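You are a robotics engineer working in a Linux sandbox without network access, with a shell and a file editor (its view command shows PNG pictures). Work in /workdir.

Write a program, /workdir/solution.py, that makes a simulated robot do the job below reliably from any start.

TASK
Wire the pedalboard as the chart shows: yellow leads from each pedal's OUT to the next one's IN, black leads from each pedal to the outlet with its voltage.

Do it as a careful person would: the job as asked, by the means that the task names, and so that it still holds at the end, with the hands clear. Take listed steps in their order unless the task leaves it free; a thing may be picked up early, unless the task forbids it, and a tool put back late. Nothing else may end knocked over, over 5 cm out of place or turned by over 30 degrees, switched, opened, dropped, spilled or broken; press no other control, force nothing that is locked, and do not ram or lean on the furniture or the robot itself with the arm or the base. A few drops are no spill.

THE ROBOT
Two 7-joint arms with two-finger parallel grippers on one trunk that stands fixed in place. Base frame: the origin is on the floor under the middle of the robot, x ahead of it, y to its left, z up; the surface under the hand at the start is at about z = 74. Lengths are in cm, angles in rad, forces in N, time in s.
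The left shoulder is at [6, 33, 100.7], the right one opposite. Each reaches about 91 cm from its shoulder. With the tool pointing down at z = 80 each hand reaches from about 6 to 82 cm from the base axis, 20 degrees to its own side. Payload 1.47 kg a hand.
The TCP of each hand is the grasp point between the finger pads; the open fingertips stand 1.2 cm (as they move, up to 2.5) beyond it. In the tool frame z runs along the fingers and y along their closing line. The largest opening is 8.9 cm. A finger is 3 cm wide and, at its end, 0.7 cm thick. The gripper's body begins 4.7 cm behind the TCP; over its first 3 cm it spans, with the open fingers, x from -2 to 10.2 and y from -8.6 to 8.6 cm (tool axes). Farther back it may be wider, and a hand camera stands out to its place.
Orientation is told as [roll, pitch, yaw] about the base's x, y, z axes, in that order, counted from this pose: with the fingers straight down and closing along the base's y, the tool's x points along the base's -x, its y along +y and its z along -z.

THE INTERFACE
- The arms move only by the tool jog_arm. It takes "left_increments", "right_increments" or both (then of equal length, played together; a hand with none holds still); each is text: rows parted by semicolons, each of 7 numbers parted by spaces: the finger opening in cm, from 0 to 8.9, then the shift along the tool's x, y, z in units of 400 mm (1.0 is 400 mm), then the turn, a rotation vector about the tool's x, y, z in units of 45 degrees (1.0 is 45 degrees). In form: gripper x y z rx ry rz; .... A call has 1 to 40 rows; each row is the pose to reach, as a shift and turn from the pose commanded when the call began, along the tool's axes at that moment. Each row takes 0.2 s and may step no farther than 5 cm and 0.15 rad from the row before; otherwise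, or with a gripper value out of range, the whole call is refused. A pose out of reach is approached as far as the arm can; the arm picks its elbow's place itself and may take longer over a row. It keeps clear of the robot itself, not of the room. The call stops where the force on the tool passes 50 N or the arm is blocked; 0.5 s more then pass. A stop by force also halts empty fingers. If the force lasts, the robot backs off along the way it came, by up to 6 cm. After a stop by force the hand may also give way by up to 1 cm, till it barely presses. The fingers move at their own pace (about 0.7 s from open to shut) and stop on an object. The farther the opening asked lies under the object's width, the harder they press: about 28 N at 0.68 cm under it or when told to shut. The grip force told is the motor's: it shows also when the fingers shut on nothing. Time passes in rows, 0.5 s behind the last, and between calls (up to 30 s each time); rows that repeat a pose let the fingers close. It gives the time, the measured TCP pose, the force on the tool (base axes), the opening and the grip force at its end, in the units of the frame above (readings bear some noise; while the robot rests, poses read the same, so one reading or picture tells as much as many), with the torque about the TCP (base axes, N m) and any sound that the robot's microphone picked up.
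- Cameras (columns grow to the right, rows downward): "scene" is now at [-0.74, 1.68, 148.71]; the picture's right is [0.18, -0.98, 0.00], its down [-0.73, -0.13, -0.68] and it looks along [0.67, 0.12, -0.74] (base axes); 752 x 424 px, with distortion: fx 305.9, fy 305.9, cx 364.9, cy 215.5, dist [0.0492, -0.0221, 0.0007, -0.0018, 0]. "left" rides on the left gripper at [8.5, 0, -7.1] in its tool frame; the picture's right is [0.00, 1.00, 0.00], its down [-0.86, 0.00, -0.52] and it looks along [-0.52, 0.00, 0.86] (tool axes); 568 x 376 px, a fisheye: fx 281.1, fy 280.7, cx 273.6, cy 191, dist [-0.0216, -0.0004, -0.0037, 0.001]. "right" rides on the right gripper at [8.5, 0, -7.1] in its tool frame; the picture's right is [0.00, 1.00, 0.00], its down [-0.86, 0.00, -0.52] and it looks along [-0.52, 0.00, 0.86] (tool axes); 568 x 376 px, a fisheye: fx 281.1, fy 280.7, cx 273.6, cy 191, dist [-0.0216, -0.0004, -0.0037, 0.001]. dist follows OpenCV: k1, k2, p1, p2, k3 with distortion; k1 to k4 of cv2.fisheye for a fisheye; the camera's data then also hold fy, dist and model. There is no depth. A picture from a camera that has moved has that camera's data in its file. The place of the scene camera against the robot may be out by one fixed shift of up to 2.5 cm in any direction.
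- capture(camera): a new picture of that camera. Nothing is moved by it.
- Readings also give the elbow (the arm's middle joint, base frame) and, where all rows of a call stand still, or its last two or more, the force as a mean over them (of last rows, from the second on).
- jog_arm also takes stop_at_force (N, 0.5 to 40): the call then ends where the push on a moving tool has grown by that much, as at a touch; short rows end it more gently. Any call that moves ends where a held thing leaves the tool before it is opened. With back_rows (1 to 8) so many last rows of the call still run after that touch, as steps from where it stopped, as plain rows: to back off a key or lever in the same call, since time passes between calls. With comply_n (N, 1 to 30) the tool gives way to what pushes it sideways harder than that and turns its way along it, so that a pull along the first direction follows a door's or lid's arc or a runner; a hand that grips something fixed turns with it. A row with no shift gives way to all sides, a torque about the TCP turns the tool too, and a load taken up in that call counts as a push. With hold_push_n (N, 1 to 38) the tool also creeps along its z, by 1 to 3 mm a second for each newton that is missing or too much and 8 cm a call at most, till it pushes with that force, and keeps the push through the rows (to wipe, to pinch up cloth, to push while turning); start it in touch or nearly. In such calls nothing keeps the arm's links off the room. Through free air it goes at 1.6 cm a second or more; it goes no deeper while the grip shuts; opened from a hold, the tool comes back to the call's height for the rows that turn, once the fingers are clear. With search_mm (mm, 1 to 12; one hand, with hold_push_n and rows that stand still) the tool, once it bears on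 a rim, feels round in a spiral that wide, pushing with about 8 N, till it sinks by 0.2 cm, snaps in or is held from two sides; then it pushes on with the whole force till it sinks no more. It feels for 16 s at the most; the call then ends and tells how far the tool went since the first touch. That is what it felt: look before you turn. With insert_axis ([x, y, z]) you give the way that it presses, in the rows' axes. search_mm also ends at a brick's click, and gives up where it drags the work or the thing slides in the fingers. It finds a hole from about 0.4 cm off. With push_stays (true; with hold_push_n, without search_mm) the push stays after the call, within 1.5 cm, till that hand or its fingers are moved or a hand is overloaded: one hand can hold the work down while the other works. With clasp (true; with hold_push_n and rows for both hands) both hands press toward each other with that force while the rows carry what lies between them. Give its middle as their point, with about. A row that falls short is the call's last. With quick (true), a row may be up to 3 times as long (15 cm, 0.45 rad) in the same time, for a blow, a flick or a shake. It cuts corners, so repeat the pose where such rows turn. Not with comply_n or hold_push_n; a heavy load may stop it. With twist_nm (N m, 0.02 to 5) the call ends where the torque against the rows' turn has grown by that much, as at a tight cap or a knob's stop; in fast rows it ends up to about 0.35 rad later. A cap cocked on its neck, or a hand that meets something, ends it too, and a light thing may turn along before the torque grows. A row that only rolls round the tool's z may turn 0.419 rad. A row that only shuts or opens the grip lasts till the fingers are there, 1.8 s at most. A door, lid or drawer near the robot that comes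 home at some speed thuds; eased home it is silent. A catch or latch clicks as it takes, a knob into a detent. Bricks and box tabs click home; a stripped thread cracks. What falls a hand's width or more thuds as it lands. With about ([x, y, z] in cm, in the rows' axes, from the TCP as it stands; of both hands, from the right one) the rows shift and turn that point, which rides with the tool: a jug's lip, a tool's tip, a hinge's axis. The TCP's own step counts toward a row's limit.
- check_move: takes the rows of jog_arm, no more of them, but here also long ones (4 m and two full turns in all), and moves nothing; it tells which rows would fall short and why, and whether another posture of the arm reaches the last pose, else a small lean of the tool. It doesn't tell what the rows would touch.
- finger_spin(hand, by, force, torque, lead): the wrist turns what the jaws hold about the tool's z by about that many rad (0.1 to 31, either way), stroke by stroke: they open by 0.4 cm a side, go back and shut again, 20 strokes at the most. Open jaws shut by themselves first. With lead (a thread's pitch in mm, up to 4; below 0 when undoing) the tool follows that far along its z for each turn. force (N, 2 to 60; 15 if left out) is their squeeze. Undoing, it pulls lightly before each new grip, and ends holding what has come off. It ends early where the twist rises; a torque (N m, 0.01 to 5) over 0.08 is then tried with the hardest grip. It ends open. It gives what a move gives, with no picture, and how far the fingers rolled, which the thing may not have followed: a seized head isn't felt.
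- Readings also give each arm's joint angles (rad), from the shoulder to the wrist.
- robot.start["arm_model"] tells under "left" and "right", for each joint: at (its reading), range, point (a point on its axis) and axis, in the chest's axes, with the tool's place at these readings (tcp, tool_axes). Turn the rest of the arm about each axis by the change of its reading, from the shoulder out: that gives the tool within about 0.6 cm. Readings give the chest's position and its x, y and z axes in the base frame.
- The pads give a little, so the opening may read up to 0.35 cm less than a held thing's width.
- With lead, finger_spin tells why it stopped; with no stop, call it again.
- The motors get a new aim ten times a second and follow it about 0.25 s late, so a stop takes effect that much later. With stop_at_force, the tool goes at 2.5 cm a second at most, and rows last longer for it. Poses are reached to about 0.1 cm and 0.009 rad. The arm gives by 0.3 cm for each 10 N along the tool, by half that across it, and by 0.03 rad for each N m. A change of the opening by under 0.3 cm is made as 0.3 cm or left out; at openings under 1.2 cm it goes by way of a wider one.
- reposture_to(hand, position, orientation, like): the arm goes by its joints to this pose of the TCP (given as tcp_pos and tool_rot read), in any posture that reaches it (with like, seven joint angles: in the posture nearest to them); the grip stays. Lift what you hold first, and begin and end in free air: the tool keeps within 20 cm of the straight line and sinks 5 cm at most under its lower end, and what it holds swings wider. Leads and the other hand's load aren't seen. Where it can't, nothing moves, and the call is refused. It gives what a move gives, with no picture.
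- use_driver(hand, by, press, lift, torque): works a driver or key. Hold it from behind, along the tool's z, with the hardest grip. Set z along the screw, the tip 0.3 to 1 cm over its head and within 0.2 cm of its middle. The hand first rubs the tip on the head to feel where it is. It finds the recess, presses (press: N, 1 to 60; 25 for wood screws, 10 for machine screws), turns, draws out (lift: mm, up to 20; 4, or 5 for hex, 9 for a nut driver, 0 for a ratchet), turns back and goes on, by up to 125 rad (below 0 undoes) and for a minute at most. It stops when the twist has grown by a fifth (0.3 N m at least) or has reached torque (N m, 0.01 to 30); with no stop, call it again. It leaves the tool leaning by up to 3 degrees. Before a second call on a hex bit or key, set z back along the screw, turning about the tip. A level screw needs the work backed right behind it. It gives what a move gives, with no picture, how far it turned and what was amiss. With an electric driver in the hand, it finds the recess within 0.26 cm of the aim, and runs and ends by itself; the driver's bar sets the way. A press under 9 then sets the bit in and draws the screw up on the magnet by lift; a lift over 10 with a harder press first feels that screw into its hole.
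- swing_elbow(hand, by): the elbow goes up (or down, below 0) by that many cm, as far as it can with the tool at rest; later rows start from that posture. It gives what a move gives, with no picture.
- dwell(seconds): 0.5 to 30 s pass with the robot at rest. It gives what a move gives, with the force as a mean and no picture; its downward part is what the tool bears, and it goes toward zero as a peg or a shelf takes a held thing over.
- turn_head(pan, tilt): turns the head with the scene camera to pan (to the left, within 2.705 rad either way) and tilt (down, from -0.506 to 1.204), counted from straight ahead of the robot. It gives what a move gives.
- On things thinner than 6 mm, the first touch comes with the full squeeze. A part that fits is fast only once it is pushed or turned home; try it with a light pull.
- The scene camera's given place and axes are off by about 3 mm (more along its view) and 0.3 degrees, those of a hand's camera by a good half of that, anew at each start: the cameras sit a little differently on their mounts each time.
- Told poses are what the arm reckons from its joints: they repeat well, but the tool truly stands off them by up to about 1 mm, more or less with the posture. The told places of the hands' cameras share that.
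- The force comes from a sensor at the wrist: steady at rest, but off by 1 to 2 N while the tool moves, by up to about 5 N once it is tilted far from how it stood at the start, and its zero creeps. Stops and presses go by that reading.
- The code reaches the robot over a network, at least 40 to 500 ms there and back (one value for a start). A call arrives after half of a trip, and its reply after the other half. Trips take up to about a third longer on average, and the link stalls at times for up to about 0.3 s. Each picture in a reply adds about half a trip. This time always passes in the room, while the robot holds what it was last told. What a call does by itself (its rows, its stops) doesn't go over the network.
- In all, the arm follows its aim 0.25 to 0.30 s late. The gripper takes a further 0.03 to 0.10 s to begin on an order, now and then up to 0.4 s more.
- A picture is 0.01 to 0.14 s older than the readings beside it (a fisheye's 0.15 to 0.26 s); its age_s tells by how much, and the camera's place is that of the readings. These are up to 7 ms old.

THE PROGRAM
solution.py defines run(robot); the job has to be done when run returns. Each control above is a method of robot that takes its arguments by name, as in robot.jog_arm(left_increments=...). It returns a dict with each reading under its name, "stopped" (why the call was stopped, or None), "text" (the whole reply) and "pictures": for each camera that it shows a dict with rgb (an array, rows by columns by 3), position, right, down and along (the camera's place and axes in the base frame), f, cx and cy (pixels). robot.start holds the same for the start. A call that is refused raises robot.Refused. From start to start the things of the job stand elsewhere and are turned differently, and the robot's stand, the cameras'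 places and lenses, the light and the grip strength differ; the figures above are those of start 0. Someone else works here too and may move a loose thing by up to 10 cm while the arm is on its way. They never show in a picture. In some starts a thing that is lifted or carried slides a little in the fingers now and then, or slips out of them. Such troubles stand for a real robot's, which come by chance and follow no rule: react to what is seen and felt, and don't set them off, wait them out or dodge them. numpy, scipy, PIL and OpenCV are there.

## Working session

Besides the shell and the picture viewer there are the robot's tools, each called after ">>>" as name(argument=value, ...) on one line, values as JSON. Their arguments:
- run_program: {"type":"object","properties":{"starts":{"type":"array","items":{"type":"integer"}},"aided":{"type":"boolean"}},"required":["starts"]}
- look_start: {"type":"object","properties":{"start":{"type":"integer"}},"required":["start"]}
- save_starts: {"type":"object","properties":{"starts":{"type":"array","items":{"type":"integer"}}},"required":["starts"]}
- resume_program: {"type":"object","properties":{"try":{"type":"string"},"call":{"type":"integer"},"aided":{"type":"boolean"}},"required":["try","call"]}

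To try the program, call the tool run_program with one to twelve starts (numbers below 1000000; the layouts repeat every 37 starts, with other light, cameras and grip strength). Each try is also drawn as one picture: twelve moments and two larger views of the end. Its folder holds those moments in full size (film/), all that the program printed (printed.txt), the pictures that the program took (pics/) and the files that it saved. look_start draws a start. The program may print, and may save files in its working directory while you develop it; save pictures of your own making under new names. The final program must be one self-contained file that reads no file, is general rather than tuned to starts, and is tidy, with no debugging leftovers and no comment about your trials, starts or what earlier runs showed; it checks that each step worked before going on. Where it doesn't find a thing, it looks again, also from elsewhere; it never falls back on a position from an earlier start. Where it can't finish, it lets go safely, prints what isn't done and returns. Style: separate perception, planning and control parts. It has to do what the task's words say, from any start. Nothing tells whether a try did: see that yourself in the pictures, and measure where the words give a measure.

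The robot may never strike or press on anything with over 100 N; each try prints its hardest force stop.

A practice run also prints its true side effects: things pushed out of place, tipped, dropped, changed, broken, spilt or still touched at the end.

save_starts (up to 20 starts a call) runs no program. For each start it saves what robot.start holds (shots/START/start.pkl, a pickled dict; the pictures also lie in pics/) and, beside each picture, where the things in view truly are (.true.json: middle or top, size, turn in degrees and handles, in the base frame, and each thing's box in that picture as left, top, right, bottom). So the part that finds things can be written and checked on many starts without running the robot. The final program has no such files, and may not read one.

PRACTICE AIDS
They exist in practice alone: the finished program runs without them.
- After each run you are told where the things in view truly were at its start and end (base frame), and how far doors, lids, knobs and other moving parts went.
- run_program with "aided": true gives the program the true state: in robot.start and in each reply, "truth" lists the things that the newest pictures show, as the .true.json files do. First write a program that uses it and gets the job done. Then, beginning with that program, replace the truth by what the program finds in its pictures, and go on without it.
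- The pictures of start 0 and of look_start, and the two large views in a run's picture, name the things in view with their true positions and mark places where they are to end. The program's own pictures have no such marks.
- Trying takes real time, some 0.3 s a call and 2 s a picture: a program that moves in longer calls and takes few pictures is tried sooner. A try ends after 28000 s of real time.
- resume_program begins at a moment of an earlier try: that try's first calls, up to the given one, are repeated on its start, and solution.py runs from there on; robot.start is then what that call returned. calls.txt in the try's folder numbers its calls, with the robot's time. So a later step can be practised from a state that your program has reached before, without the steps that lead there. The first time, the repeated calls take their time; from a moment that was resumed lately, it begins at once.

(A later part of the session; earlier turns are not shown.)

>>> run_program(starts=[297,298,299,301,302,303,304,305,313,317,318,331])

```text
start 297: the program ran to its end; ended at 1000 s after 522 calls; force stops 0; side effects: none; picture: runs/048_start297/film.png
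truly, at the start (base frame, cm): patch lead middle [34.8, 10.6, 74.3]; patch plug middle [36.9, 19.9, 74.7], turned -42.0 degrees; patch plug middle [40.6, 18.2, 74.7], turned -38.0 degrees; patch lead middle [43.5, -1.7, 74.3]; patch plug middle [37.6, 5.9, 74.7], turned -34.0 degrees; patch plug middle [41.2, 7.6, 74.7], turned 10.0 degrees; patch lead middle [46.8, -21.5, 74.3]; patch plug middle [43.2, -13.6, 74.7], turned 17.0 degrees; patch plug middle [46.7, -11.8, 74.7], turned -147.0 degrees; power lead middle [51.0, 43.3, 74.3]; power plug middle [42.0, 38.7, 74.6], turned 88.0 degrees; power plug middle [40.9, 42.5, 74.6], turned -10.0 degrees; power lead middle [60.7, 30.4, 74.2]; power plug middle [53.3, 23.3, 74.6], turned 115.0 degrees; power plug middle [51.3, 26.8, 74.6], turned -49.0 degrees; power lead middle [60.5, -27.5, 74.3]
truly, at the end (base frame, cm): patch lead middle [52.9, 20.5, 77.6]; patch plug middle [62.2, 22.4, 78.7], turned 90.0 degrees; patch plug middle [62.1, 18.4, 78.7], turned 98.0 degrees; patch lead middle [53.9, 3.4, 77.3]; patch plug middle [61.9, 12.0, 78.7], turned 90.0 degrees; patch plug middle [61.5, -5.5, 78.7], turned -98.0 degrees; patch lead middle [52.8, -11.6, 77.1]; patch plug middle [61.3, -11.9, 78.7], turned 90.0 degrees; patch plug middle [61.2, -15.9, 78.7], turned 97.0 degrees; power lead middle [52.2, 9.7, 76.8]; power plug middle [60.9, 15.2, 78.7], turned 99.0 degrees; power plug middle [60.7, 4.8, 78.7], turned -91.0 degrees; power lead middle [55.1, 15.4, 77.7]; power plug middle [60.8, 7.9, 78.7], turned 95.0 degrees; power plug middle [61.2, 25.6, 78.7], turned 77.0 degrees; power lead middle [53.1, -8.6, 77.4]

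start 298: the program ran to its end; ended at 2498 s after 1053 calls; force stops 0; side effects: none; picture: runs/048_start298/film.png
truly, at the start (base frame, cm): patch lead middle [51.9, 24.3, 74.3]; patch plug middle [51.3, 33.9, 74.7], turned -27.0 degrees; patch plug middle [55.2, 33.3, 74.7], turned -45.0 degrees; patch lead middle [47.9, -0.6, 74.3]; patch plug middle [46.7, 8.9, 74.7], turned -24.0 degrees; patch plug middle [50.6, 8.6, 74.7], turned -41.0 degrees; patch lead middle [53.6, -28.7, 74.3]; patch plug middle [51.2, -19.6, 74.7], turned -7.0 degrees; patch plug middle [55.2, -19.2, 74.7], turned -112.0 degrees; power lead middle [69.1, 41.7, 74.3]; power plug middle [59.0, 40.6, 74.6], turned 67.0 degrees; power plug middle [59.4, 44.6, 74.6], turned -31.0 degrees; power lead middle [74.5, 31.7, 74.2]; power plug middle [64.2, 31.8, 74.6], turned 66.0 degrees; power plug middle [65.6, 35.5, 74.6], turned -100.0 degrees; power lead middle [71.7, -21.9, 74.3]
truly, at the end (base frame, cm): patch lead middle [60.8, 22.0, 77.8]; patch plug middle [70.3, 23.3, 78.7], turned 86.0 degrees; patch plug middle [69.9, 19.3, 78.7], turned 89.0 degrees; patch lead middle [60.7, 4.9, 77.4]; patch plug middle [69.3, 12.9, 78.7], turned 86.0 degrees; patch plug middle [67.7, -4.5, 78.7], turned -102.0 degrees; patch lead middle [57.8, -11.6, 77.2]; patch plug middle [67.1, -10.9, 78.7], turned 86.0 degrees; patch plug middle [66.7, -14.9, 78.7], turned 90.0 degrees; power lead middle [65.4, 8.2, 83.0]; power plug middle [67.6, 5.8, 78.7], turned -92.0 degrees; power plug middle [68.6, 16.2, 78.7], turned -176.0 degrees; power lead middle [60.3, 18.1, 76.3]; power plug middle [69.5, 26.5, 78.7], turned 109.0 degrees; power plug middle [67.9, 9.0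, 78.7], turned -143.0 degrees; power lead middle [66.3, -26.1, 74.5]
Not done: the power lead from DELAY 12V to POWER 12V.

start 299: the program ran to its end; ended at 1042 s after 520 calls; force stops 0; side effects: none; picture: runs/048_start299/film.png
truly, at the start (base frame, cm): patch lead middle [54.2, 35.6, 74.3]; patch plug middle [52.2, 44.0, 74.7], turned 4.0 degrees; patch plug middle [56.0, 45.2, 74.7], turned -118.0 degrees; patch lead middle [47.8, 2.3, 74.3]; patch plug middle [49.9, 11.6, 74.7], turned -38.0 degrees; patch plug middle [53.6, 9.9, 74.7], turned -32.0 degrees; patch lead middle [49.0, -13.2, 74.3]; patch plug middle [44.8, -5.4, 74.7], turned 17.0 degrees; patch plug middle [48.3, -3.4, 74.8], turned -14.0 degrees; power lead middle [76.4, 55.0, 74.2]; power plug middle [67.8, 49.6, 74.6], turned 93.0 degrees; power plug middle [66.4, 53.3, 74.6], turned -22.0 degrees; power lead middle [67.9, 34.6, 74.2]; power plug middle [57.8, 34.2, 74.6], turned 79.0 degrees; power plug middle [58.5, 38.0, 74.6], turned -89.0 degrees; power lead middle [62.0, -8.9, 74.2]
truly, at the end (base frame, cm): patch lead middle [56.2, 32.0, 77.0]; patch plug middle [64.6, 31.7, 78.7], turned 91.0 degrees; patch plug middle [64.6, 27.7, 78.7], turned 111.0 degrees; patch lead middle [57.0, 12.4, 77.1]; patch plug middle [64.7, 21.2, 78.7], turned 92.0 degrees; patch plug middle [64.8, 3.8, 78.7], turned -113.0 degrees; patch lead middle [56.1, -2.6, 77.3]; patch plug middle [64.8, -2.6, 78.7], turned 91.0 degrees; patch plug middle [64.7, -6.6, 78.7], turned 110.0 degrees; power lead middle [55.1, 19.1, 77.1]; power plug middle [63.7, 14.1, 78.7], turned 91.0 degrees; power plug middle [63.6, 24.4, 78.7], turned -93.0 degrees; power lead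 middle [55.3, 26.0, 76.6]; power plug middle [63.6, 17.1, 78.7], turned 93.0 degrees; power plug middle [63.6, 34.8, 78.7], turned -89.0 degrees; power lead middle [55.3, -0.4, 76.3]

start 301: the program ran to its end; ended at 1135 s after 564 calls; force stops 0; side effects: none; picture: runs/048_start301/film.png
truly, at the start (base frame, cm): patch lead middle [48.2, 24.6, 74.3]; patch plug middle [44.6, 33.5, 74.7], turned -9.0 degrees; patch plug middle [48.5, 34.2, 74.7], turned -26.0 degrees; patch lead middle [55.2, 7.9, 74.3]; patch plug middle [55.7, 17.4, 74.7], turned -35.0 degrees; patch plug middle [59.6, 16.3, 74.7], turned -52.0 degrees; patch lead middle [39.9, -20.5, 74.3]; patch plug middle [43.7, -11.7, 74.7], turned -54.0 degrees; patch plug middle [46.9, -14.0, 74.7], turned -71.0 degrees; power lead middle [74.3, 44.4, 74.3]; power plug middle [64.5, 42.1, 74.6], turned 74.0 degrees; power plug middle [64.3, 46.1, 74.6], turned -24.0 degrees; power lead middle [64.4, 31.5, 74.3]; power plug middle [54.8, 28.4, 74.6], turned 79.0 degrees; power plug middle [54.3, 32.4, 74.6], turned -19.0 degrees; power lead middle [67.5, -16.3, 74.3]
truly, at the end (base frame, cm): patch lead middle [54.7, 19.2, 78.0]; patch plug middle [64.1, 21.6, 78.7], turned 91.0 degrees; patch plug middle [64.0, 17.6, 78.7], turned -103.0 degrees; patch lead middle [56.5, 2.6, 77.0]; patch plug middle [64.1, 11.1, 78.7], turned 102.0 degrees; patch plug middle [64.2, -6.3, 78.7], turned -91.0 degrees; patch lead middle [55.0, -15.0, 77.4]; patch plug middle [64.2, -12.7, 78.7], turned 91.0 degrees; patch plug middle [64.2, -16.7, 78.7], turned 126.0 degrees; power lead middle [55.4, 7.1, 77.2]; power plug middle [63.0, 14.3, 78.7], turned -93.0 degrees;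 power plug middle [63.1, 4.0, 78.7], turned 88.0 degrees; power lead middle [54.5, 16.1, 76.3]; power plug middle [63.0, 24.7, 78.7], turned -93.0 degrees; power plug middle [63.0, 7.1, 78.7], turned -94.0 degrees; power lead middle [56.0, -9.4, 77.4]

start 302: the program ran to its end; ended at 1136 s after 552 calls; force stops 1, the hardest at 50 N; side effects: none; picture: runs/048_start302/film.png
truly, at the start (base frame, cm): patch lead middle [46.8, 5.0, 74.3]; patch plug middle [49.2, 14.2, 74.7], turned -48.0 degrees; patch plug middle [52.8, 12.4, 74.7], turned -60.0 degrees; patch lead middle [48.5, -9.0, 74.3]; patch plug middle [48.8, 0.6, 74.7], turned -27.0 degrees; patch plug middle [52.7, -0.4, 74.7], turned -23.0 degrees; patch lead middle [54.4, -22.6, 74.3]; patch plug middle [49.3, -15.0, 74.8], turned 0.0 degrees; patch plug middle [52.7, -13.0, 74.7], turned -121.0 degrees; power lead middle [56.9, 35.5, 74.3]; power plug middle [46.8, 36.3, 74.6], turned 56.0 degrees; power plug middle [47.9, 40.2, 74.6], turned -42.0 degrees; power lead middle [64.1, 27.3, 74.3]; power plug middle [54.5, 24.1, 74.6], turned 79.0 degrees; power plug middle [54.0, 28.1, 74.6], turned 32.0 degrees; power lead middle [67.2, -29.3, 74.2]
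truly, at the end (base frame, cm): patch lead middle [58.1, 14.6, 77.4]; patch plug middle [67.3, 17.0, 78.7], turned 92.0 degrees; patch plug middle [67.4, 13.0, 78.7], turned 97.0 degrees; patch lead middle [60.0, -2.4, 77.0]; patch plug middle [67.5, 6.6, 78.7], turned 92.0 degrees; patch plug middle [67.7, -10.9, 78.7], turned -119.0 degrees; patch lead middle [58.7, -18.3, 77.1]; patch plug middle [67.4, -17.3, 78.7], turned 93.0 degrees; patch plug middle [67.9, -21.3, 78.7], turned -112.0 degrees; power lead middle [58.4, 4.3, 76.4]; power plug middle [66.6, -0.6, 78.7], turned 91.0 degrees; power plug middle [66.4, 9.7, 78.7], turned 8.0 degrees; power lead middle [60.3, 10.9, 77.9]; power plug middle [66.5, 2.4, 78.7], turned -92.0 degrees; power plug middle [66.2, 20.2, 78.7], turned -91.0 degrees; power lead middle [60.2, -13.3, 77.4]
The plug in DELAY OUT was not heard to snap home.

start 303: the program ran to its end; ended at 1274 s after 599 calls; force stops 0; side effects: none; picture: runs/048_start303/film.png
truly, at the start (base frame, cm): patch lead middle [54.1, 32.9, 74.3]; patch plug middle [49.8, 41.5, 74.7], turned -5.0 degrees; patch plug middle [53.7, 42.5, 74.7], turned -22.0 degrees; patch lead middle [58.3, -2.9, 74.3]; patch plug middle [58.7, 6.7, 74.7], turned -32.0 degrees; patch plug middle [62.6, 5.7, 74.7], turned -23.0 degrees; patch lead middle [57.2, -14.4, 74.3]; patch plug middle [50.2, -7.9, 74.7], turned 13.0 degrees; patch plug middle [53.5, -5.6, 74.7], turned 3.0 degrees; power lead middle [63.2, 52.6, 74.3]; power plug middle [53.1, 52.3, 74.6], turned 63.0 degrees; power plug middle [53.8, 56.2, 74.6], turned -36.0 degrees; power lead middle [72.1, 38.2, 74.3]; power plug middle [62.5, 34.8, 74.6], turned 81.0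 degrees; power plug middle [62.0, 38.8, 74.6], turned -20.0 degrees; power lead middle [69.9, -12.1, 74.2]
truly, at the end (base frame, cm): patch lead middle [62.9, 29.3, 77.5]; patch plug middle [72.0, 32.5, 78.7], turned 87.0 degrees; patch plug middle [71.7, 28.5, 78.7], turned 92.0 degrees; patch lead middle [62.7, 14.1, 77.3]; patch plug middle [71.2, 22.1, 78.7], turned 86.0 degrees; patch plug middle [69.8, 4.7, 78.7], turned -106.0 degrees; patch lead middle [60.1, -2.5, 76.9]; patch plug middle [69.2, -1.7, 78.7], turned 86.0 degrees; patch plug middle [68.9, -5.7, 78.7], turned -105.0 degrees; power lead middle [62.6, 23.7, 77.6]; power plug middle [69.6, 15.1, 78.7], turned -96.0 degrees; power plug middle [70.5, 25.4, 78.7], turned -151.0 degrees; power lead middle [62.5, 27.4, 76.3]; power plug middle [69.8, 18.1, 78.6], turned -92.0 degrees; power plug middle [71.3, 35.7, 78.7], turned 87.0 degrees; power lead middle [61.2, 1.2, 77.3]

start 304: the program ran to its end; ended at 1173 s after 539 calls; force stops 0; side effects: none; picture: runs/048_start304/film.png
truly, at the start (base frame, cm): patch lead middle [43.9, 24.1, 74.3]; patch plug middle [45.9, 33.5, 74.7], turned -43.0 degrees; patch plug middle [49.6, 31.8, 74.7], turned -61.0 degrees; patch lead middle [58.3, 16.3, 74.3]; patch plug middle [57.0, 25.8, 74.7], turned -23.0 degrees; patch plug middle [61.0, 25.5, 74.7], turned -41.0 degrees; patch lead middle [41.1, -14.7, 74.3]; patch plug middle [40.8, -5.2, 74.7], turned -29.0 degrees; patch plug middle [44.7, -5.9, 74.7], turned -46.0 degrees; power lead middle [54.9, 50.0, 74.3]; power plug middle [46.0, 45.1, 74.6], turned 90.0 degrees; power plug middle [44.9, 48.9, 74.6], turned -8.0 degrees; power lead middle [67.4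, 41.0, 74.3]; power plug middle [57.6, 38.4, 74.6], turned 76.0 degrees; power plug middle [57.4, 42.4, 74.6], turned -22.0 degrees; power lead middle [63.6, -9.6, 74.3]
truly, at the end (base frame, cm): patch lead middle [55.6, 24.7, 77.8]; patch plug middle [64.9, 26.9, 78.7], turned 91.0 degrees; patch plug middle [64.9, 22.9, 78.7], turned 101.0 degrees; patch lead middle [57.3, 7.9, 77.2]; patch plug middle [64.9, 16.5, 78.7], turned 100.0 degrees; patch plug middle [65.1, -1.0, 78.7], turned -91.0 degrees; patch lead middle [55.9, -9.6, 77.4]; patch plug middle [65.1, -7.4, 78.7], turned 92.0 degrees; patch plug middle [65.2, -11.4, 78.7], turned -148.0 degrees; power lead middle [55.0, 14.4, 77.3]; power plug middle [63.9, 19.7, 78.7], turned -133.0 degrees; power plug middle [63.8, 9.3, 78.7], turned -89.0 degrees; power lead middle [55.3, 21.3, 76.4]; power plug middle [63.7, 30.1, 78.7], turned 153.0 degrees; power plug middle [64.0, 12.4, 78.7], turned 103.0 degrees; power lead middle [57.0, -4.1, 77.2]

start 305: the program ran to its end; ended at 1318 s after 570 calls; force stops 0; side effects: none; picture: runs/048_start305/film.png
truly, at the start (base frame, cm): patch lead middle [53.0, 34.7, 74.3]; patch plug middle [50.0, 43.8, 74.7], turned -13.0 degrees; patch plug middle [54.0, 44.2, 74.7], turned -31.0 degrees; patch lead middle [47.8, 13.9, 74.3]; patch plug middle [51.0, 22.9, 74.7], turned -51.0 degrees; patch plug middle [54.4, 20.8, 74.7], turned -68.0 degrees; patch lead middle [60.1, -9.7, 74.3]; patch plug middle [60.4, -0.3, 74.7], turned -23.0 degrees; patch plug middle [64.3, -1.0, 74.7], turned -166.0 degrees; power lead middle [75.8, 60.0, 74.2]; power plug middle [66.7, 55.5, 74.6], turned 88.0 degrees; power plug middle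 [65.7, 59.4, 74.6], turned -28.0 degrees; power lead middle [69.8, 31.5, 74.3]; power plug middle [60.4, 35.1, 74.6], turned 40.0 degrees; power plug middle [62.5, 38.5, 74.6], turned -58.0 degrees; power lead middle [73.8, -14.6, 74.2]
truly, at the end (base frame, cm): patch lead middle [59.9, 35.2, 77.0]; patch plug middle [68.9, 37.2, 78.7], turned 91.0 degrees; patch plug middle [68.9, 33.2, 78.7], turned 103.0 degrees; patch lead middle [61.0, 18.0, 77.3]; patch plug middle [68.8, 26.8, 78.7], turned 91.0 degrees; patch plug middle [68.9, 9.3, 78.7], turned 97.0 degrees; patch lead middle [59.6, 1.7, 77.9]; patch plug middle [68.9, 2.9, 78.7], turned -100.0 degrees; patch plug middle [68.9, -1.1, 78.7], turned -91.0 degrees; power lead middle [59.8, 23.0, 77.3]; power plug middle [67.9, 30.0, 78.7], turned -104.0 degrees; power plug middle [67.9, 19.6, 78.7], turned -91.0 degrees; power lead middle [60.6, 31.5, 77.4]; power plug middle [67.9, 22.7, 78.7], turned -100.0 degrees; power plug middle [67.9, 40.4, 78.7], turned 102.0 degrees; power lead middle [59.3, 4.4, 76.4]

start 313: the program ran to its end; ended at 1140 s after 525 calls; force stops 0; side effects: none; picture: runs/048_start313/film.png
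truly, at the start (base frame, cm): patch lead middle [47.6, 12.6, 74.3]; patch plug middle [46.1, 22.1, 74.7], turned -22.0 degrees; patch plug middle [50.1, 21.9, 74.7], turned -39.0 degrees; patch lead middle [39.1, -3.3, 74.3]; patch plug middle [35.7, 5.7, 74.7], turned -11.0 degrees; patch plug middle [39.7, 6.2, 74.7], turned -28.0 degrees; patch lead middle [38.4, -27.2, 74.3]; patch plug middle [35.5, -18.1, 74.7], turned -14.0 degrees; patch plug middle [39.5, -17.7, 74.7], turned -31.0 degrees; power lead middle [69.2, 31.9, 74.4]; power plug middle [59.2, 29.8, 74.6], turned -87.0 degrees; power plug middle [59.3, 33.2, 74.6], turned -89.0 degrees; power lead middle [59.8, 33.1, 74.2]; power plug middle [49.7, 32.0, 74.6], turned 71.0 degrees; power plug middle [50.2, 35.9, 74.6], turned -73.0 degrees; power lead middle [56.7, -28.8, 74.2]
truly, at the end (base frame, cm): patch lead middle [49.5, 15.9, 77.5]; patch plug middle [58.8, 17.6, 78.7], turned 89.0 degrees; patch plug middle [58.7, 13.6, 78.7], turned 124.0 degrees; patch lead middle [50.3, -1.2, 77.3]; patch plug middle [58.4, 7.2, 78.7], turned 89.0 degrees; patch plug middle [57.8, -10.2, 78.7], turned -101.0 degrees; patch lead middle [48.3, -18.4, 77.3]; patch plug middle [57.6, -16.6, 78.7], turned 89.0 degrees; patch plug middle [57.4, -20.6, 78.7], turned 91.0 degrees; power lead middle [49.0, 5.2, 76.7]; power plug middle [57.2, 0.1, 78.7], turned 89.0 degrees; power plug middle [57.6, 10.5, 78.7], turned 91.0 degrees; power lead middle [51.2, 10.8, 77.6]; power plug middle [57.3, 3.1, 78.7], turned 105.0 degrees; power plug middle [57.9, 20.9, 78.7], turned 80.0 degrees; power lead middle [49.4, -12.8, 77.3]

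start 317: the program ran to its end; ended at 1122 s after 561 calls; force stops 0; side effects: none; picture: runs/048_start317/film.png
truly, at the start (base frame, cm): patch lead middle [33.5, 32.1, 74.3]; patch plug middle [35.8, 41.4, 74.7], turned -45.0 degrees; patch plug middle [39.4, 39.6, 74.7], turned -62.0 degrees; patch lead middle [45.0, 7.2, 74.3]; patch plug middle [38.3, 14.1, 74.7], turned 10.0 degrees; patch plug middle [41.7, 16.2, 74.7], turned 0.0 degrees; patch lead middle [42.5, -10.0, 74.3]; patch plug middle [39.6, -2.4, 74.7], turned 20.0 degrees; patch plug middle [43.1, -0.4, 74.7], turned -35.0 degrees; power lead middle [59.2, 52.4, 74.3]; power plug middle [49.1, 51.7, 74.6], turned 65.0 degrees; power plug middle [49.6, 55.6, 74.6], turned -33.0 degrees; power lead middle [63.3, 46.0, 74.3]; power plug middle [53.4, 44.4, 74.6], turned 70.0 degrees; power plug middle [53.5, 48.4, 74.6], turned -28.0 degrees; power lead middle [54.4, -14.1, 74.2]
truly, at the end (base frame, cm): patch lead middle [43.6, 29.9, 77.6]; patch plug middle [52.9, 32.1, 78.7], turned 92.0 degrees; patch plug middle [52.9, 28.1, 78.7], turned -144.0 degrees; patch lead middle [45.1, 12.8, 77.4]; patch plug middle [53.0, 21.6, 78.7], turned 92.0 degrees; patch plug middle [53.0, 4.2, 78.7], turned -95.0 degrees; patch lead middle [44.8, -1.5, 78.1]; patch plug middle [53.1, -2.3, 78.7], turned -109.0 degrees; patch plug middle [53.2, -6.2, 78.7], turned -91.0 degrees; power lead middle [46.8, 25.7, 78.2]; power plug middle [52.0, 17.5, 78.7], turned -101.0 degrees; power plug middle [51.8, 35.3, 78.7], turned 79.0 degrees; power lead middle [43.6, 19.2, 76.6]; power plug middle [52.0, 14.5, 78.7], turned 92.0 degrees; power plug middle [51.9, 24.8, 78.7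], turned -118.0 degrees; power lead middle [49.9, 2.1, 78.5]

start 318: the program ran to its end; ended at 1266 s after 536 calls; force stops 0; side effects: none; picture: runs/048_start318/film.png
truly, at the start (base frame, cm): patch lead middle [46.7, 27.4, 74.3]; patch plug middle [40.9, 35.0, 74.7], turned 6.0 degrees; patch plug middle [44.5, 36.7, 74.7], turned -11.0 degrees; patch lead middle [45.3, 3.0, 74.3]; patch plug middle [40.4, 11.2, 74.7], turned 0.0 degrees; patch plug middle [44.2, 12.5, 74.7], turned -18.0 degrees; patch lead middle [53.2, -16.5, 74.3]; patch plug middle [50.8, -8.6, 74.7], turned 16.0 degrees; patch plug middle [54.5, -7.0, 74.7], turned -148.0 degrees; power lead middle [66.9, 51.6, 74.2]; power plug middle [57.8, 47.0, 74.6], turned 100.0 degrees; power plug middle [56.8, 50.9, 74.6], turned 101.0 degrees; power lead middle [66.7, 41.7, 74.3]; power plug middle [56.9, 39.3, 74.6], turned 75.0 degrees; power plug middle [56.7, 43.3, 74.6], turned -23.0 degrees; power lead middle [65.6, -21.0, 74.2]
truly, at the end (base frame, cm): patch lead middle [50.7, 25.1, 77.8]; patch plug middle [60.0, 27.2, 78.7], turned 91.0 degrees; patch plug middle [60.0, 23.2, 78.7], turned -97.0 degrees; patch lead middle [52.4, 8.0, 77.2]; patch plug middle [60.2, 16.8, 78.7], turned 92.0 degrees; patch plug middle [60.2, -0.7, 78.7], turned -105.0 degrees; patch lead middle [52.0, -6.2, 78.2]; patch plug middle [60.2, -7.1, 78.7], turned -97.0 degrees; patch plug middle [60.3, -11.1, 78.7], turned -91.0 degrees; power lead middle [51.0, 13.0, 77.2]; power plug middle [59.1, 20.0, 78.7], turned 92.0 degrees; power plug middle [59.1, 9.6, 78.7], turned -88.0 degrees; power lead middle [50.5, 21.6, 76.4]; power plug middle [59.0, 30.4,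 78.7], turned 95.0 degrees; power plug middle [59.2, 12.7, 78.7], turned -96.0 degrees; power lead middle [51.0, -4.9, 76.0]

start 331: the program ran to its end; ended at 1318 s after 578 calls; force stops 0; side effects: none; picture: runs/048_start331/film.png
truly, at the start (base frame, cm): patch lead middle [49.6, 14.1, 74.3]; patch plug middle [45.7, 22.8, 74.7], turned -10.0 degrees; patch plug middle [49.6, 23.6, 74.7], turned -18.0 degrees; patch lead middle [60.8, -3.2, 74.3]; patch plug middle [55.0, 4.4, 74.7], turned 2.0 degrees; patch plug middle [58.7, 6.1, 74.7], turned -5.0 degrees; patch lead middle [55.6, -25.4, 74.3]; patch plug middle [55.2, -16.5, 74.7], turned -12.0 degrees; patch plug middle [59.2, -16.4, 74.7], turned -30.0 degrees; power lead middle [66.5, 48.2, 74.1]; power plug middle [58.9, 41.5, 74.6], turned 120.0 degrees; power plug middle [56.9, 44.9, 74.6], turned 120.0 degrees; power lead middle [70.7, 23.8, 74.3]; power plug middle [60.7, 22.5, 74.6], turned 67.0 degrees; power plug middle [61.0, 26.5, 74.6], turned -29.0 degrees; power lead middle [69.4, -25.2, 74.2]
truly, at the end (base frame, cm): patch lead middle [56.1, 20.4, 77.6]; patch plug middle [65.3, 22.7, 78.7], turned 91.0 degrees; patch plug middle [65.4, 18.7, 78.7], turned 156.0 degrees; patch lead middle [57.8, 3.6, 77.1]; patch plug middle [65.5, 12.2, 78.7], turned 176.0 degrees; patch plug middle [65.5, -5.2, 78.7], turned -91.0 degrees; patch lead middle [56.7, -11.8, 77.9]; patch plug middle [65.6, -11.6, 78.7], turned -96.0 degrees; patch plug middle [65.6, -15.6, 78.7], turned -91.0 degrees; power lead middle [55.7, 10.0, 76.8]; power plug middle [64.4, 15.4, 78.7], turned -94.0 degrees; power plug middle [64.5, 5.1, 78.7], turned -90.0 degrees;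 power lead middle [59.0, 16.0, 78.1]; power plug middle [64.3, 8.1, 78.7], turned -101.0 degrees; power plug middle [64.4, 25.9, 78.7], turned 84.0 degrees; power lead middle [58.7, -8.9, 78.0]
```

```bash
cd /workdir; ls runs/048_start302 runs/048_start302/film; ls runs/048_start302/pics | head -5; ls runs/048_start302/pics | wc -l; head -5 runs/048_start302/calls.txt | cut -c1-300; cat dev/t_end.py
```

```text
runs/048_start302:
calls.txt
film
film.png
pics
printed.txt
solution.py

runs/048_start302/film:
00_0s.png
01_39s.png
02_88s.png
03_127s.png
04_188s.png
05_258s.png
06_397s.png
07_548s.png
08_682s.png
09_805s.png
10_998s.png
11_1136s.png
000_left.json
000_left.png
000_right.json
000_right.png
000_scene.json
136
1 3.5 s reposture_to
2 7.3 s reposture_to
3 7.6 s capture
4 9.6 s reposture_to
5 12.5 s reposture_to
from dev.t_m import *
ims=[]
for d in sys.argv[1:]:
    n=nshots(d)
    a=flat(d,n-2,u0=-24,u1=6,v0=0,v1=34,sc=11); b=flat(d,n-1,u0=-24,u1=6,v0=-34,v1=0,sc=11)
    im=np.hstack([a,b]); im=np.clip((im/255.)**0.8*255,0,255).astype(np.uint8); cv2.putText(im,d,(5,320),0,0.6,(255,0,0),2); ims.append(im)
save('v/a.png',mont(ims,2))
```

View /workdir/runs/048_start298/film.png

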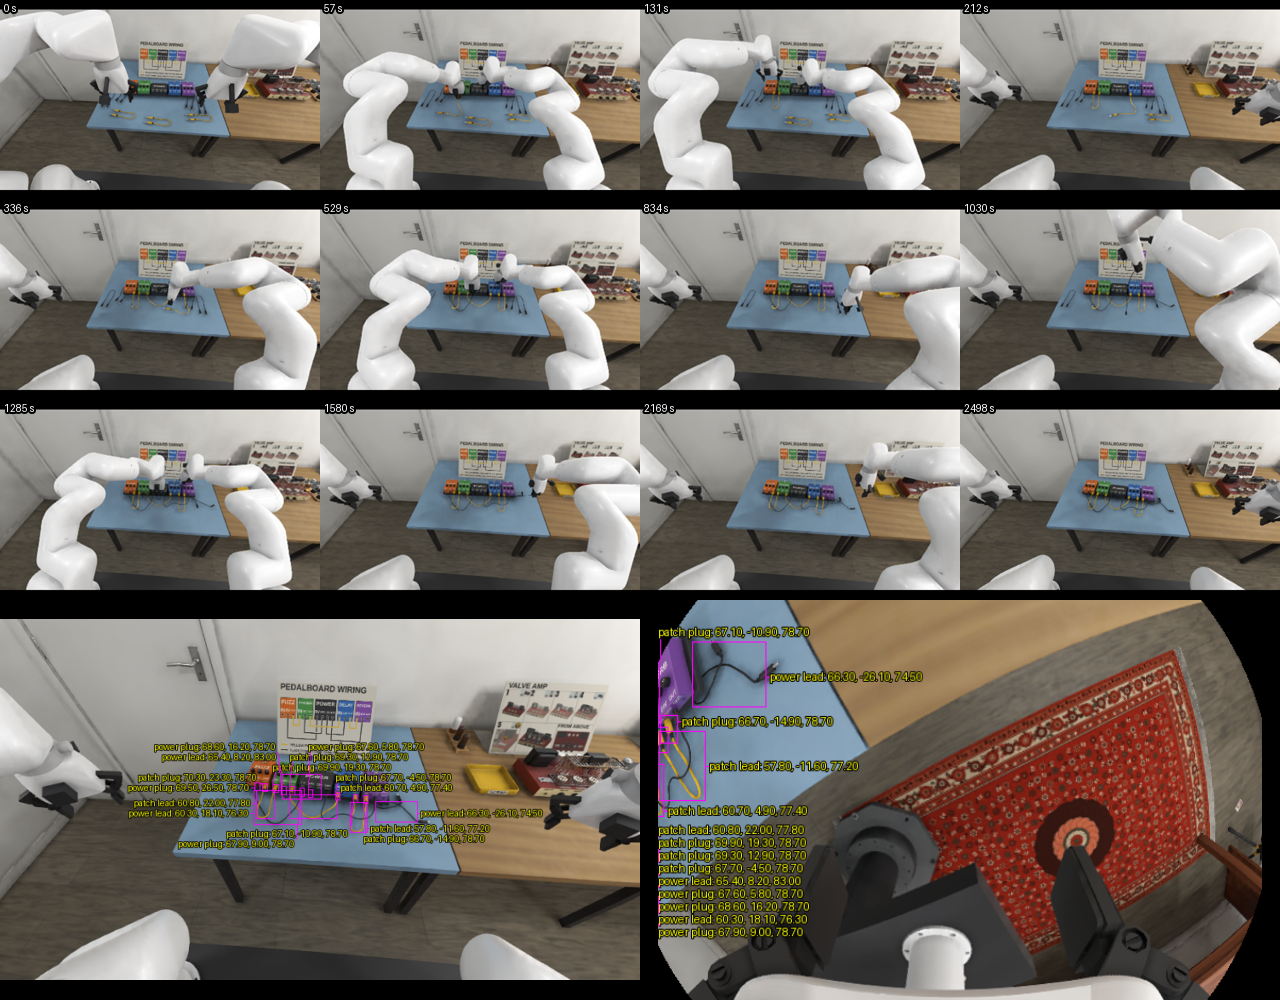

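```bash
cd /workdir && ls runs/048_start297/pics | tail -8; cat runs/048_start297/pics/$(ls runs/048_start297/pics | grep json | tail -1) | head -c 700; echo; cat > dev/t_fin.py <<'EOF'
import sys,glob,cv2,numpy as np
rows=[]
for d in sys.argv[1:]:
    fs=sorted(glob.glob(f'runs/{d}/pics/*.png'),key=lambda f:int(f.split('/')[-1].split('_')[0]))[-3:]
    ims=[cv2.imread(f)[0:290,20:548] for f in fs]
    im=np.hstack(ims); im=np.clip((im/255.)**0.8*255,0,255).astype(np.uint8); cv2.putText(im,d,(5,280),0,0.6,(0,0,255),2); rows.append(im)
cv2.imwrite('v/a.png',np.vstack(rows))
EOF
python dev/t_fin.py 048_start299 048_start301 048_start302 048_start303
```

```text
539_right.json
539_right.png
565_left.json
565_left.png
569_left.json
569_left.png
574_right.json
574_right.png
{"position": [59.06, -13.44, 100.49], "right": [-0.0233, -0.9997, 0.0009], "down": [-0.9997, 0.0233, -0.0078], "along": [0.0078, -0.0011, -1.0], "f": 281.1, "cx": 273.6, "cy": 191.0, "fy": 280.7, "dist": [-0.0216, -0.0004, -0.0037, 0.001], "model": "fisheye", "age_s": 0.185}
```

View /workdir/v/a.png

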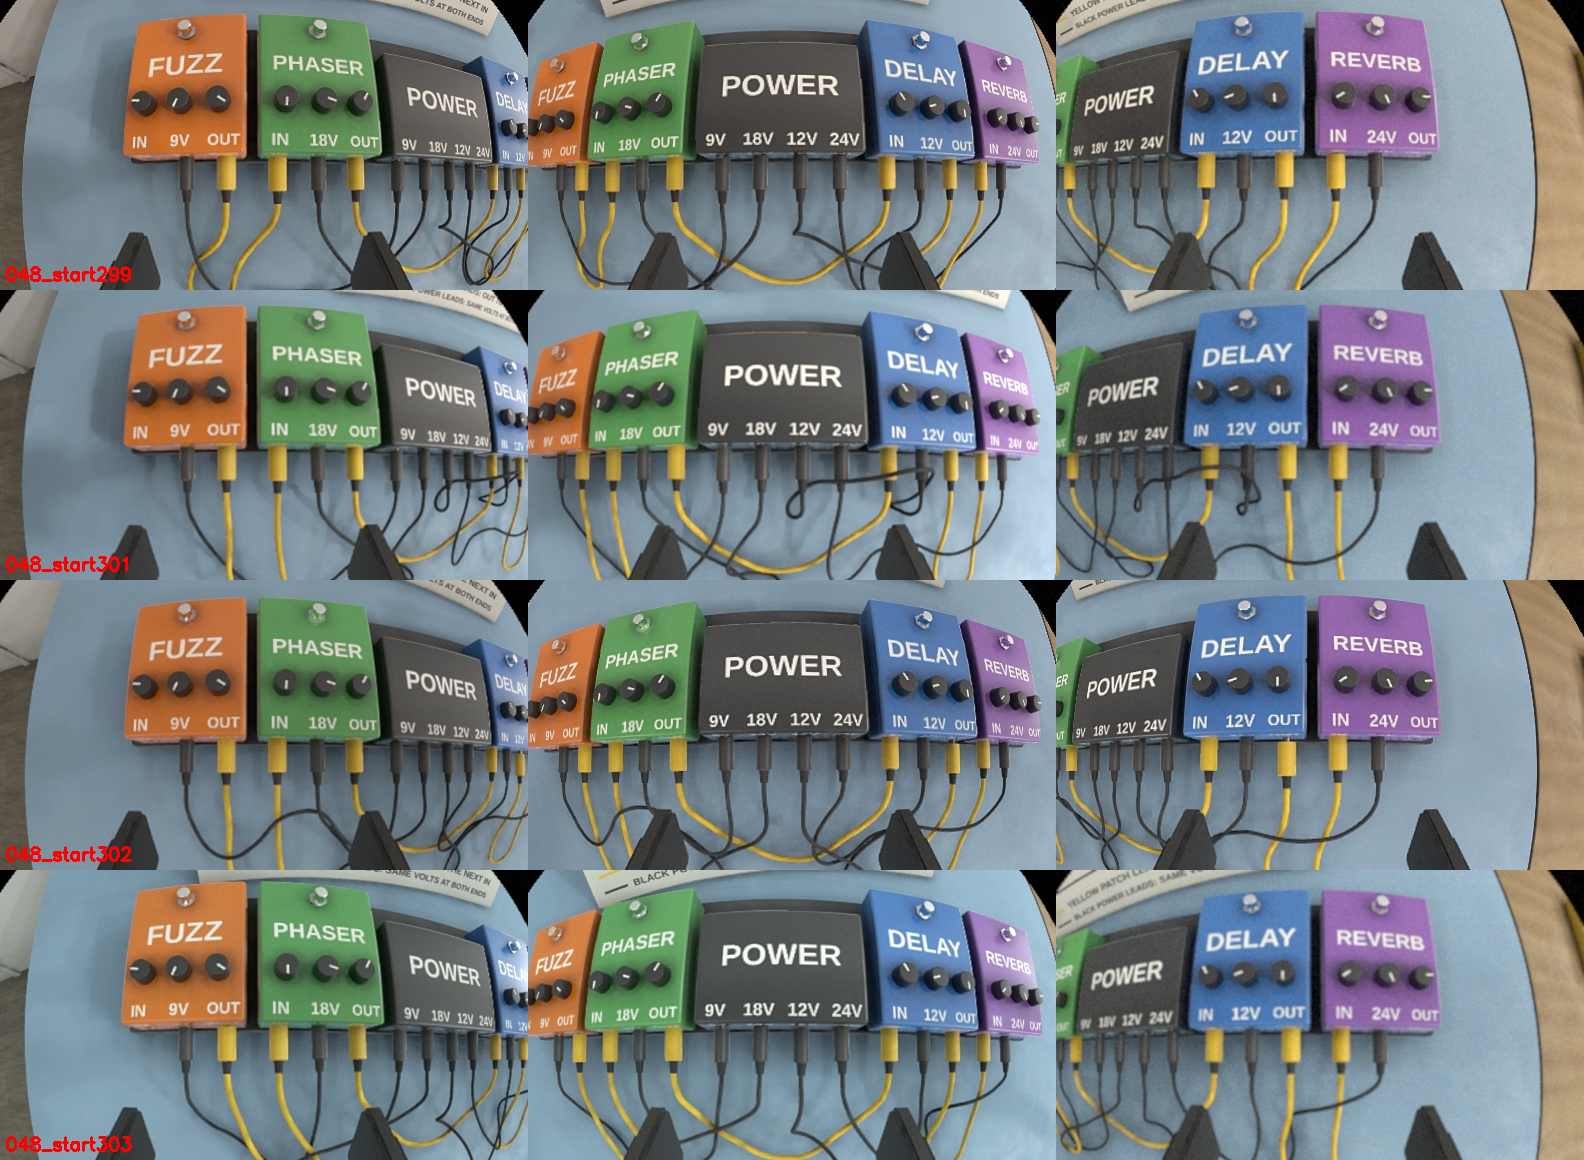

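```bash
cd /workdir && python dev/t_fin.py 048_start304 048_start305 048_start313 048_start317 && cp v/a.png v/b.png && python dev/t_fin.py 048_start318 048_start331 048_start297 048_start298; awk '$2>330 && $2<480' runs/048_start302/calls.txt | tr '\n' ';'
```

```text
196 330.3 s jog_arm;197 331.9 s jog_arm;198 333.1 s jog_arm;199 334.7 s jog_arm;200 336.4 s jog_arm;201 339.5 s reposture_to;202 342.0 s reposture_to;203 342.2 s capture;204 349.2 s reposture_to;205 350.6 s jog_arm;206 350.8 s capture;207 352.6 s jog_arm;208 355.0 s jog_arm;209 356.5 s jog_arm;210 356.7 s capture;211 360.6 s jog_arm;212 367.6 s jog_arm;213 367.9 s capture;214 370.7 s reposture_to;215 372.9 s jog_arm;216 375.3 s jog_arm;217 377.6 s jog_arm;218 378.5 s jog_arm;219 380.9 s jog_arm;220 384.1 s jog_arm;221 385.4 s jog_arm;222 386.6 s jog_arm;223 387.8 s jog_arm;224 389.0 s jog_arm;225 390.2 s jog_arm;226 391.4 s jog_arm;227 392.8 s jog_arm;228 395.0 s jog_arm;229 396.9 s jog_arm;230 398.1 s jog_arm;231 399.7 s jog_arm;232 401.4 s jog_arm;233 403.2 s jog_arm;234 406.8 s reposture_to;235 408.7 s reposture_to;236 408.9 s capture;237 412.9 s reposture_to;238 417.4 s reposture_to;239 419.0 s jog_arm;240 419.2 s capture;241 420.9 s jog_arm;242 423.0 s jog_arm;243 424.6 s jog_arm;244 424.8 s capture;245 428.7 s jog_arm;246 434.6 s jog_arm;247 434.9 s capture;248 437.6 s reposture_to;249 439.1 s jog_arm;250 441.5 s jog_arm;251 444.1 s jog_arm;252 445.1 s jog_arm;253 447.5 s jog_arm;254 450.7 s jog_arm;255 452.0 s jog_arm;256 453.2 s jog_arm;257 454.4 s jog_arm;258 455.6 s jog_arm;259 456.9 s jog_arm;260 458.0 s jog_arm;261 459.4 s jog_arm;262 460.7 s jog_arm;263 462.7 s jog_arm;264 464.0 s jog_arm;265 465.6 s jog_arm;266 467.4 s jog_arm;267 469.1 s jog_arm;268 472.3 s reposture_to;269 474.3 s reposture_to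;270 474.6 s capture;
```

View /workdir/v/b.png

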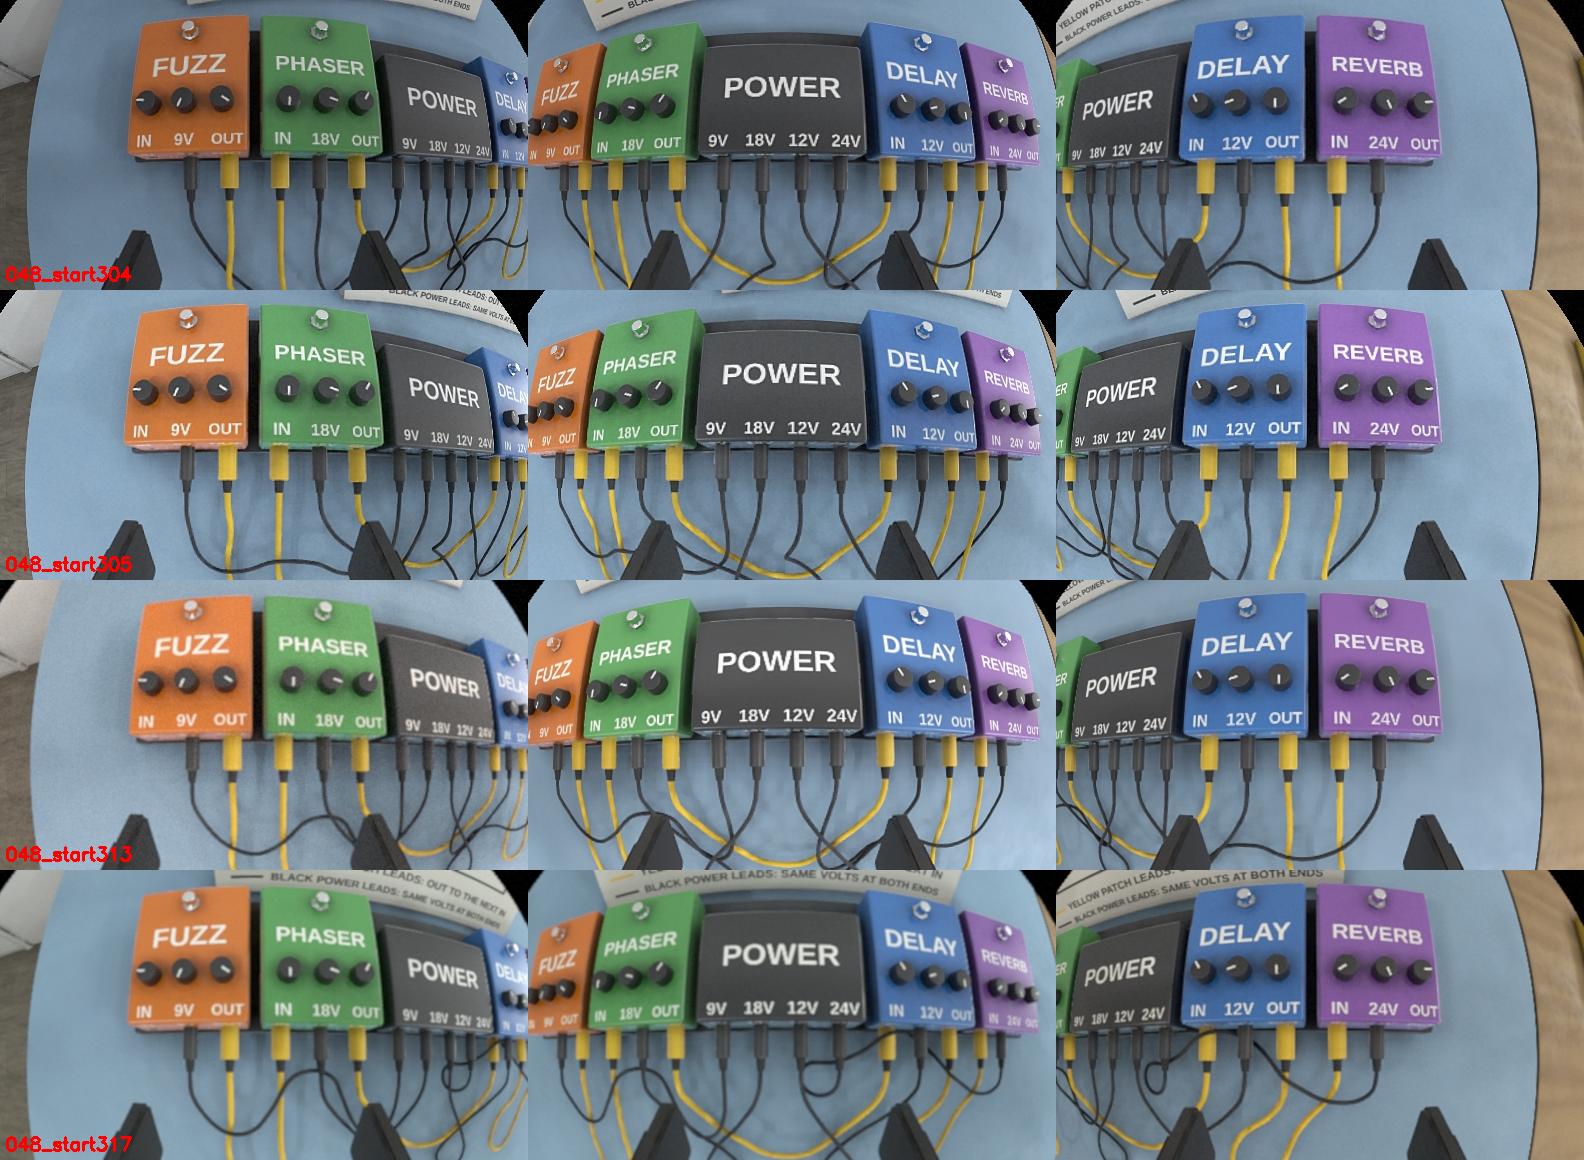

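View /workdir/v/a.png

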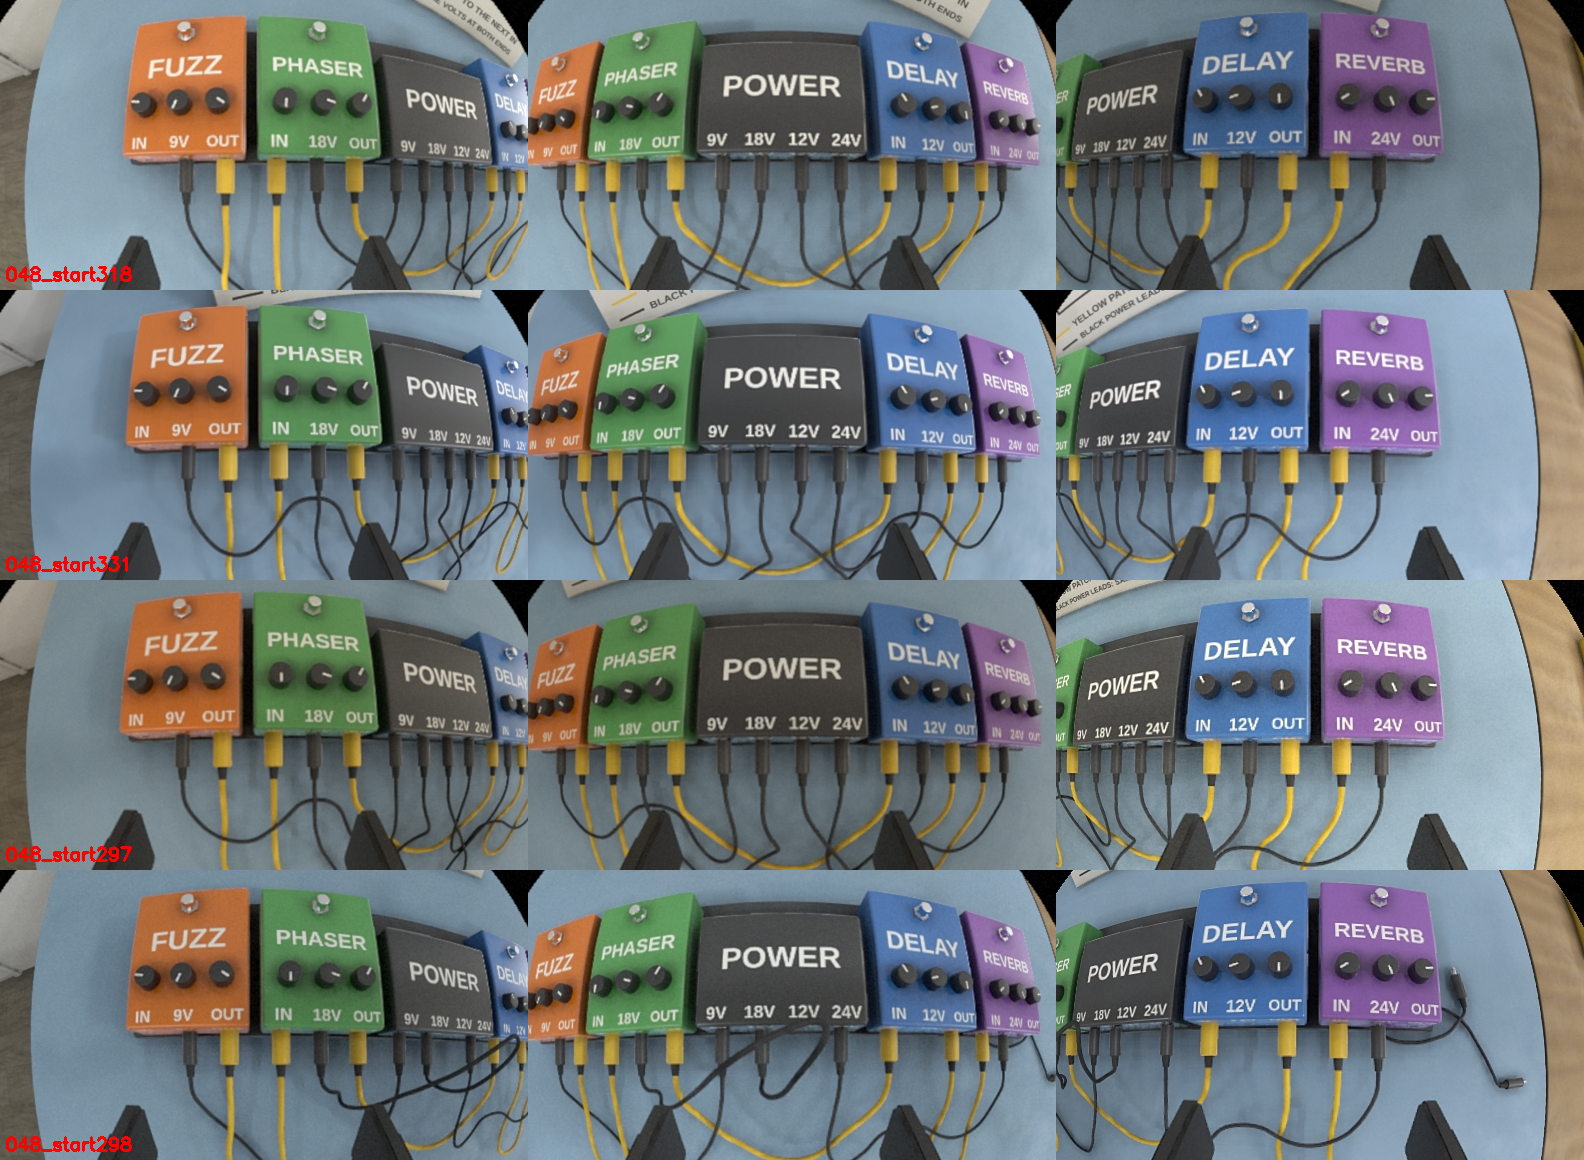

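```bash
cd /workdir && python - <<'EOF'
import re
L=[l.split() for l in open('runs/048_start302/calls.txt')]
s=''
for n,t,_,c in L[:300]:
    s+={'jog_arm':'j','capture':f'C[{n}@{float(t):.0f}] ','reposture_to':'R'}[c]
print(s)
EOF
ls runs/048_start302/pics | grep png | tr '\n' ' '
```

```text
RRC[3@8] RRC[6@13] RRC[9@19] RC[11@21] RjC[14@30] jjjC[18@35] jjC[21@44] RjjjjjjjjjjjjjjjjjjjRRC[44@85] RjC[47@90] jjjC[51@95] jjC[54@103] RjjjjjjjjjjjjjjjjjjjjjjjRRRC[82@150] RjC[85@159] jjjC[89@164] jjC[92@175] RjjjjjjjjjjjjjjjjjjjjjjRRC[118@216] RjC[121@222] jjjC[125@228] jjC[128@238] RjjjjjjjjjjjjjjjjjjjjjjjjjC[155@280] jjjjjjjjjjjjjjC[170@299] jjjjjjjjjjjjjjC[185@317] jjjjjjjjjjjjjjjRRC[203@342] RjC[206@351] jjjC[210@357] jjC[213@368] RjjjjjjjjjjjjjjjjjjjRRC[236@409] RRjC[240@419] jjjC[244@425] jjC[247@435] RjjjjjjjjjjjjjjjjjjjRRC[270@475] RjC[273@485] jjjC[277@490] jjjjjjjjC[286@546] Rjjjjjjjjjjjjj
000_left.png 000_right.png 000_scene.png 004_left.png 008_right.png 012_left.png 014_left.png 018_left.png 023_left.png 028_left.png 057_left.png 061_left.png 066_left.png 070_left.png 104_right.png 108_right.png 112_right.png 116_right.png 146_right.png 150_right.png 154_right.png 158_right.png 188_right.png 204_right.png 220_right.png 240_right.png 243_right.png 248_right.png 251_right.png 276_right.png 281_left.png 285_left.png 288_left.png 313_left.png 316_left.png 320_left.png 331_left.png 354_left.png 358_right.png 362_right.png 365_right.png 387_right.png 390_right.png 394_right.png 404_right.png 427_right.png 431_right.png 435_right.png 439_right.png 460_left.png 463_left.png 467_left.png 472_left.png 494_left.png 498_left.png 502_left.png 506_left.png 529_right.png 532_right.png 536_right.png 541_right.png 563_right.png 567_right.png 571_right.png 575_right.png 600_left.png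 605_right.png 609_right.png 
```

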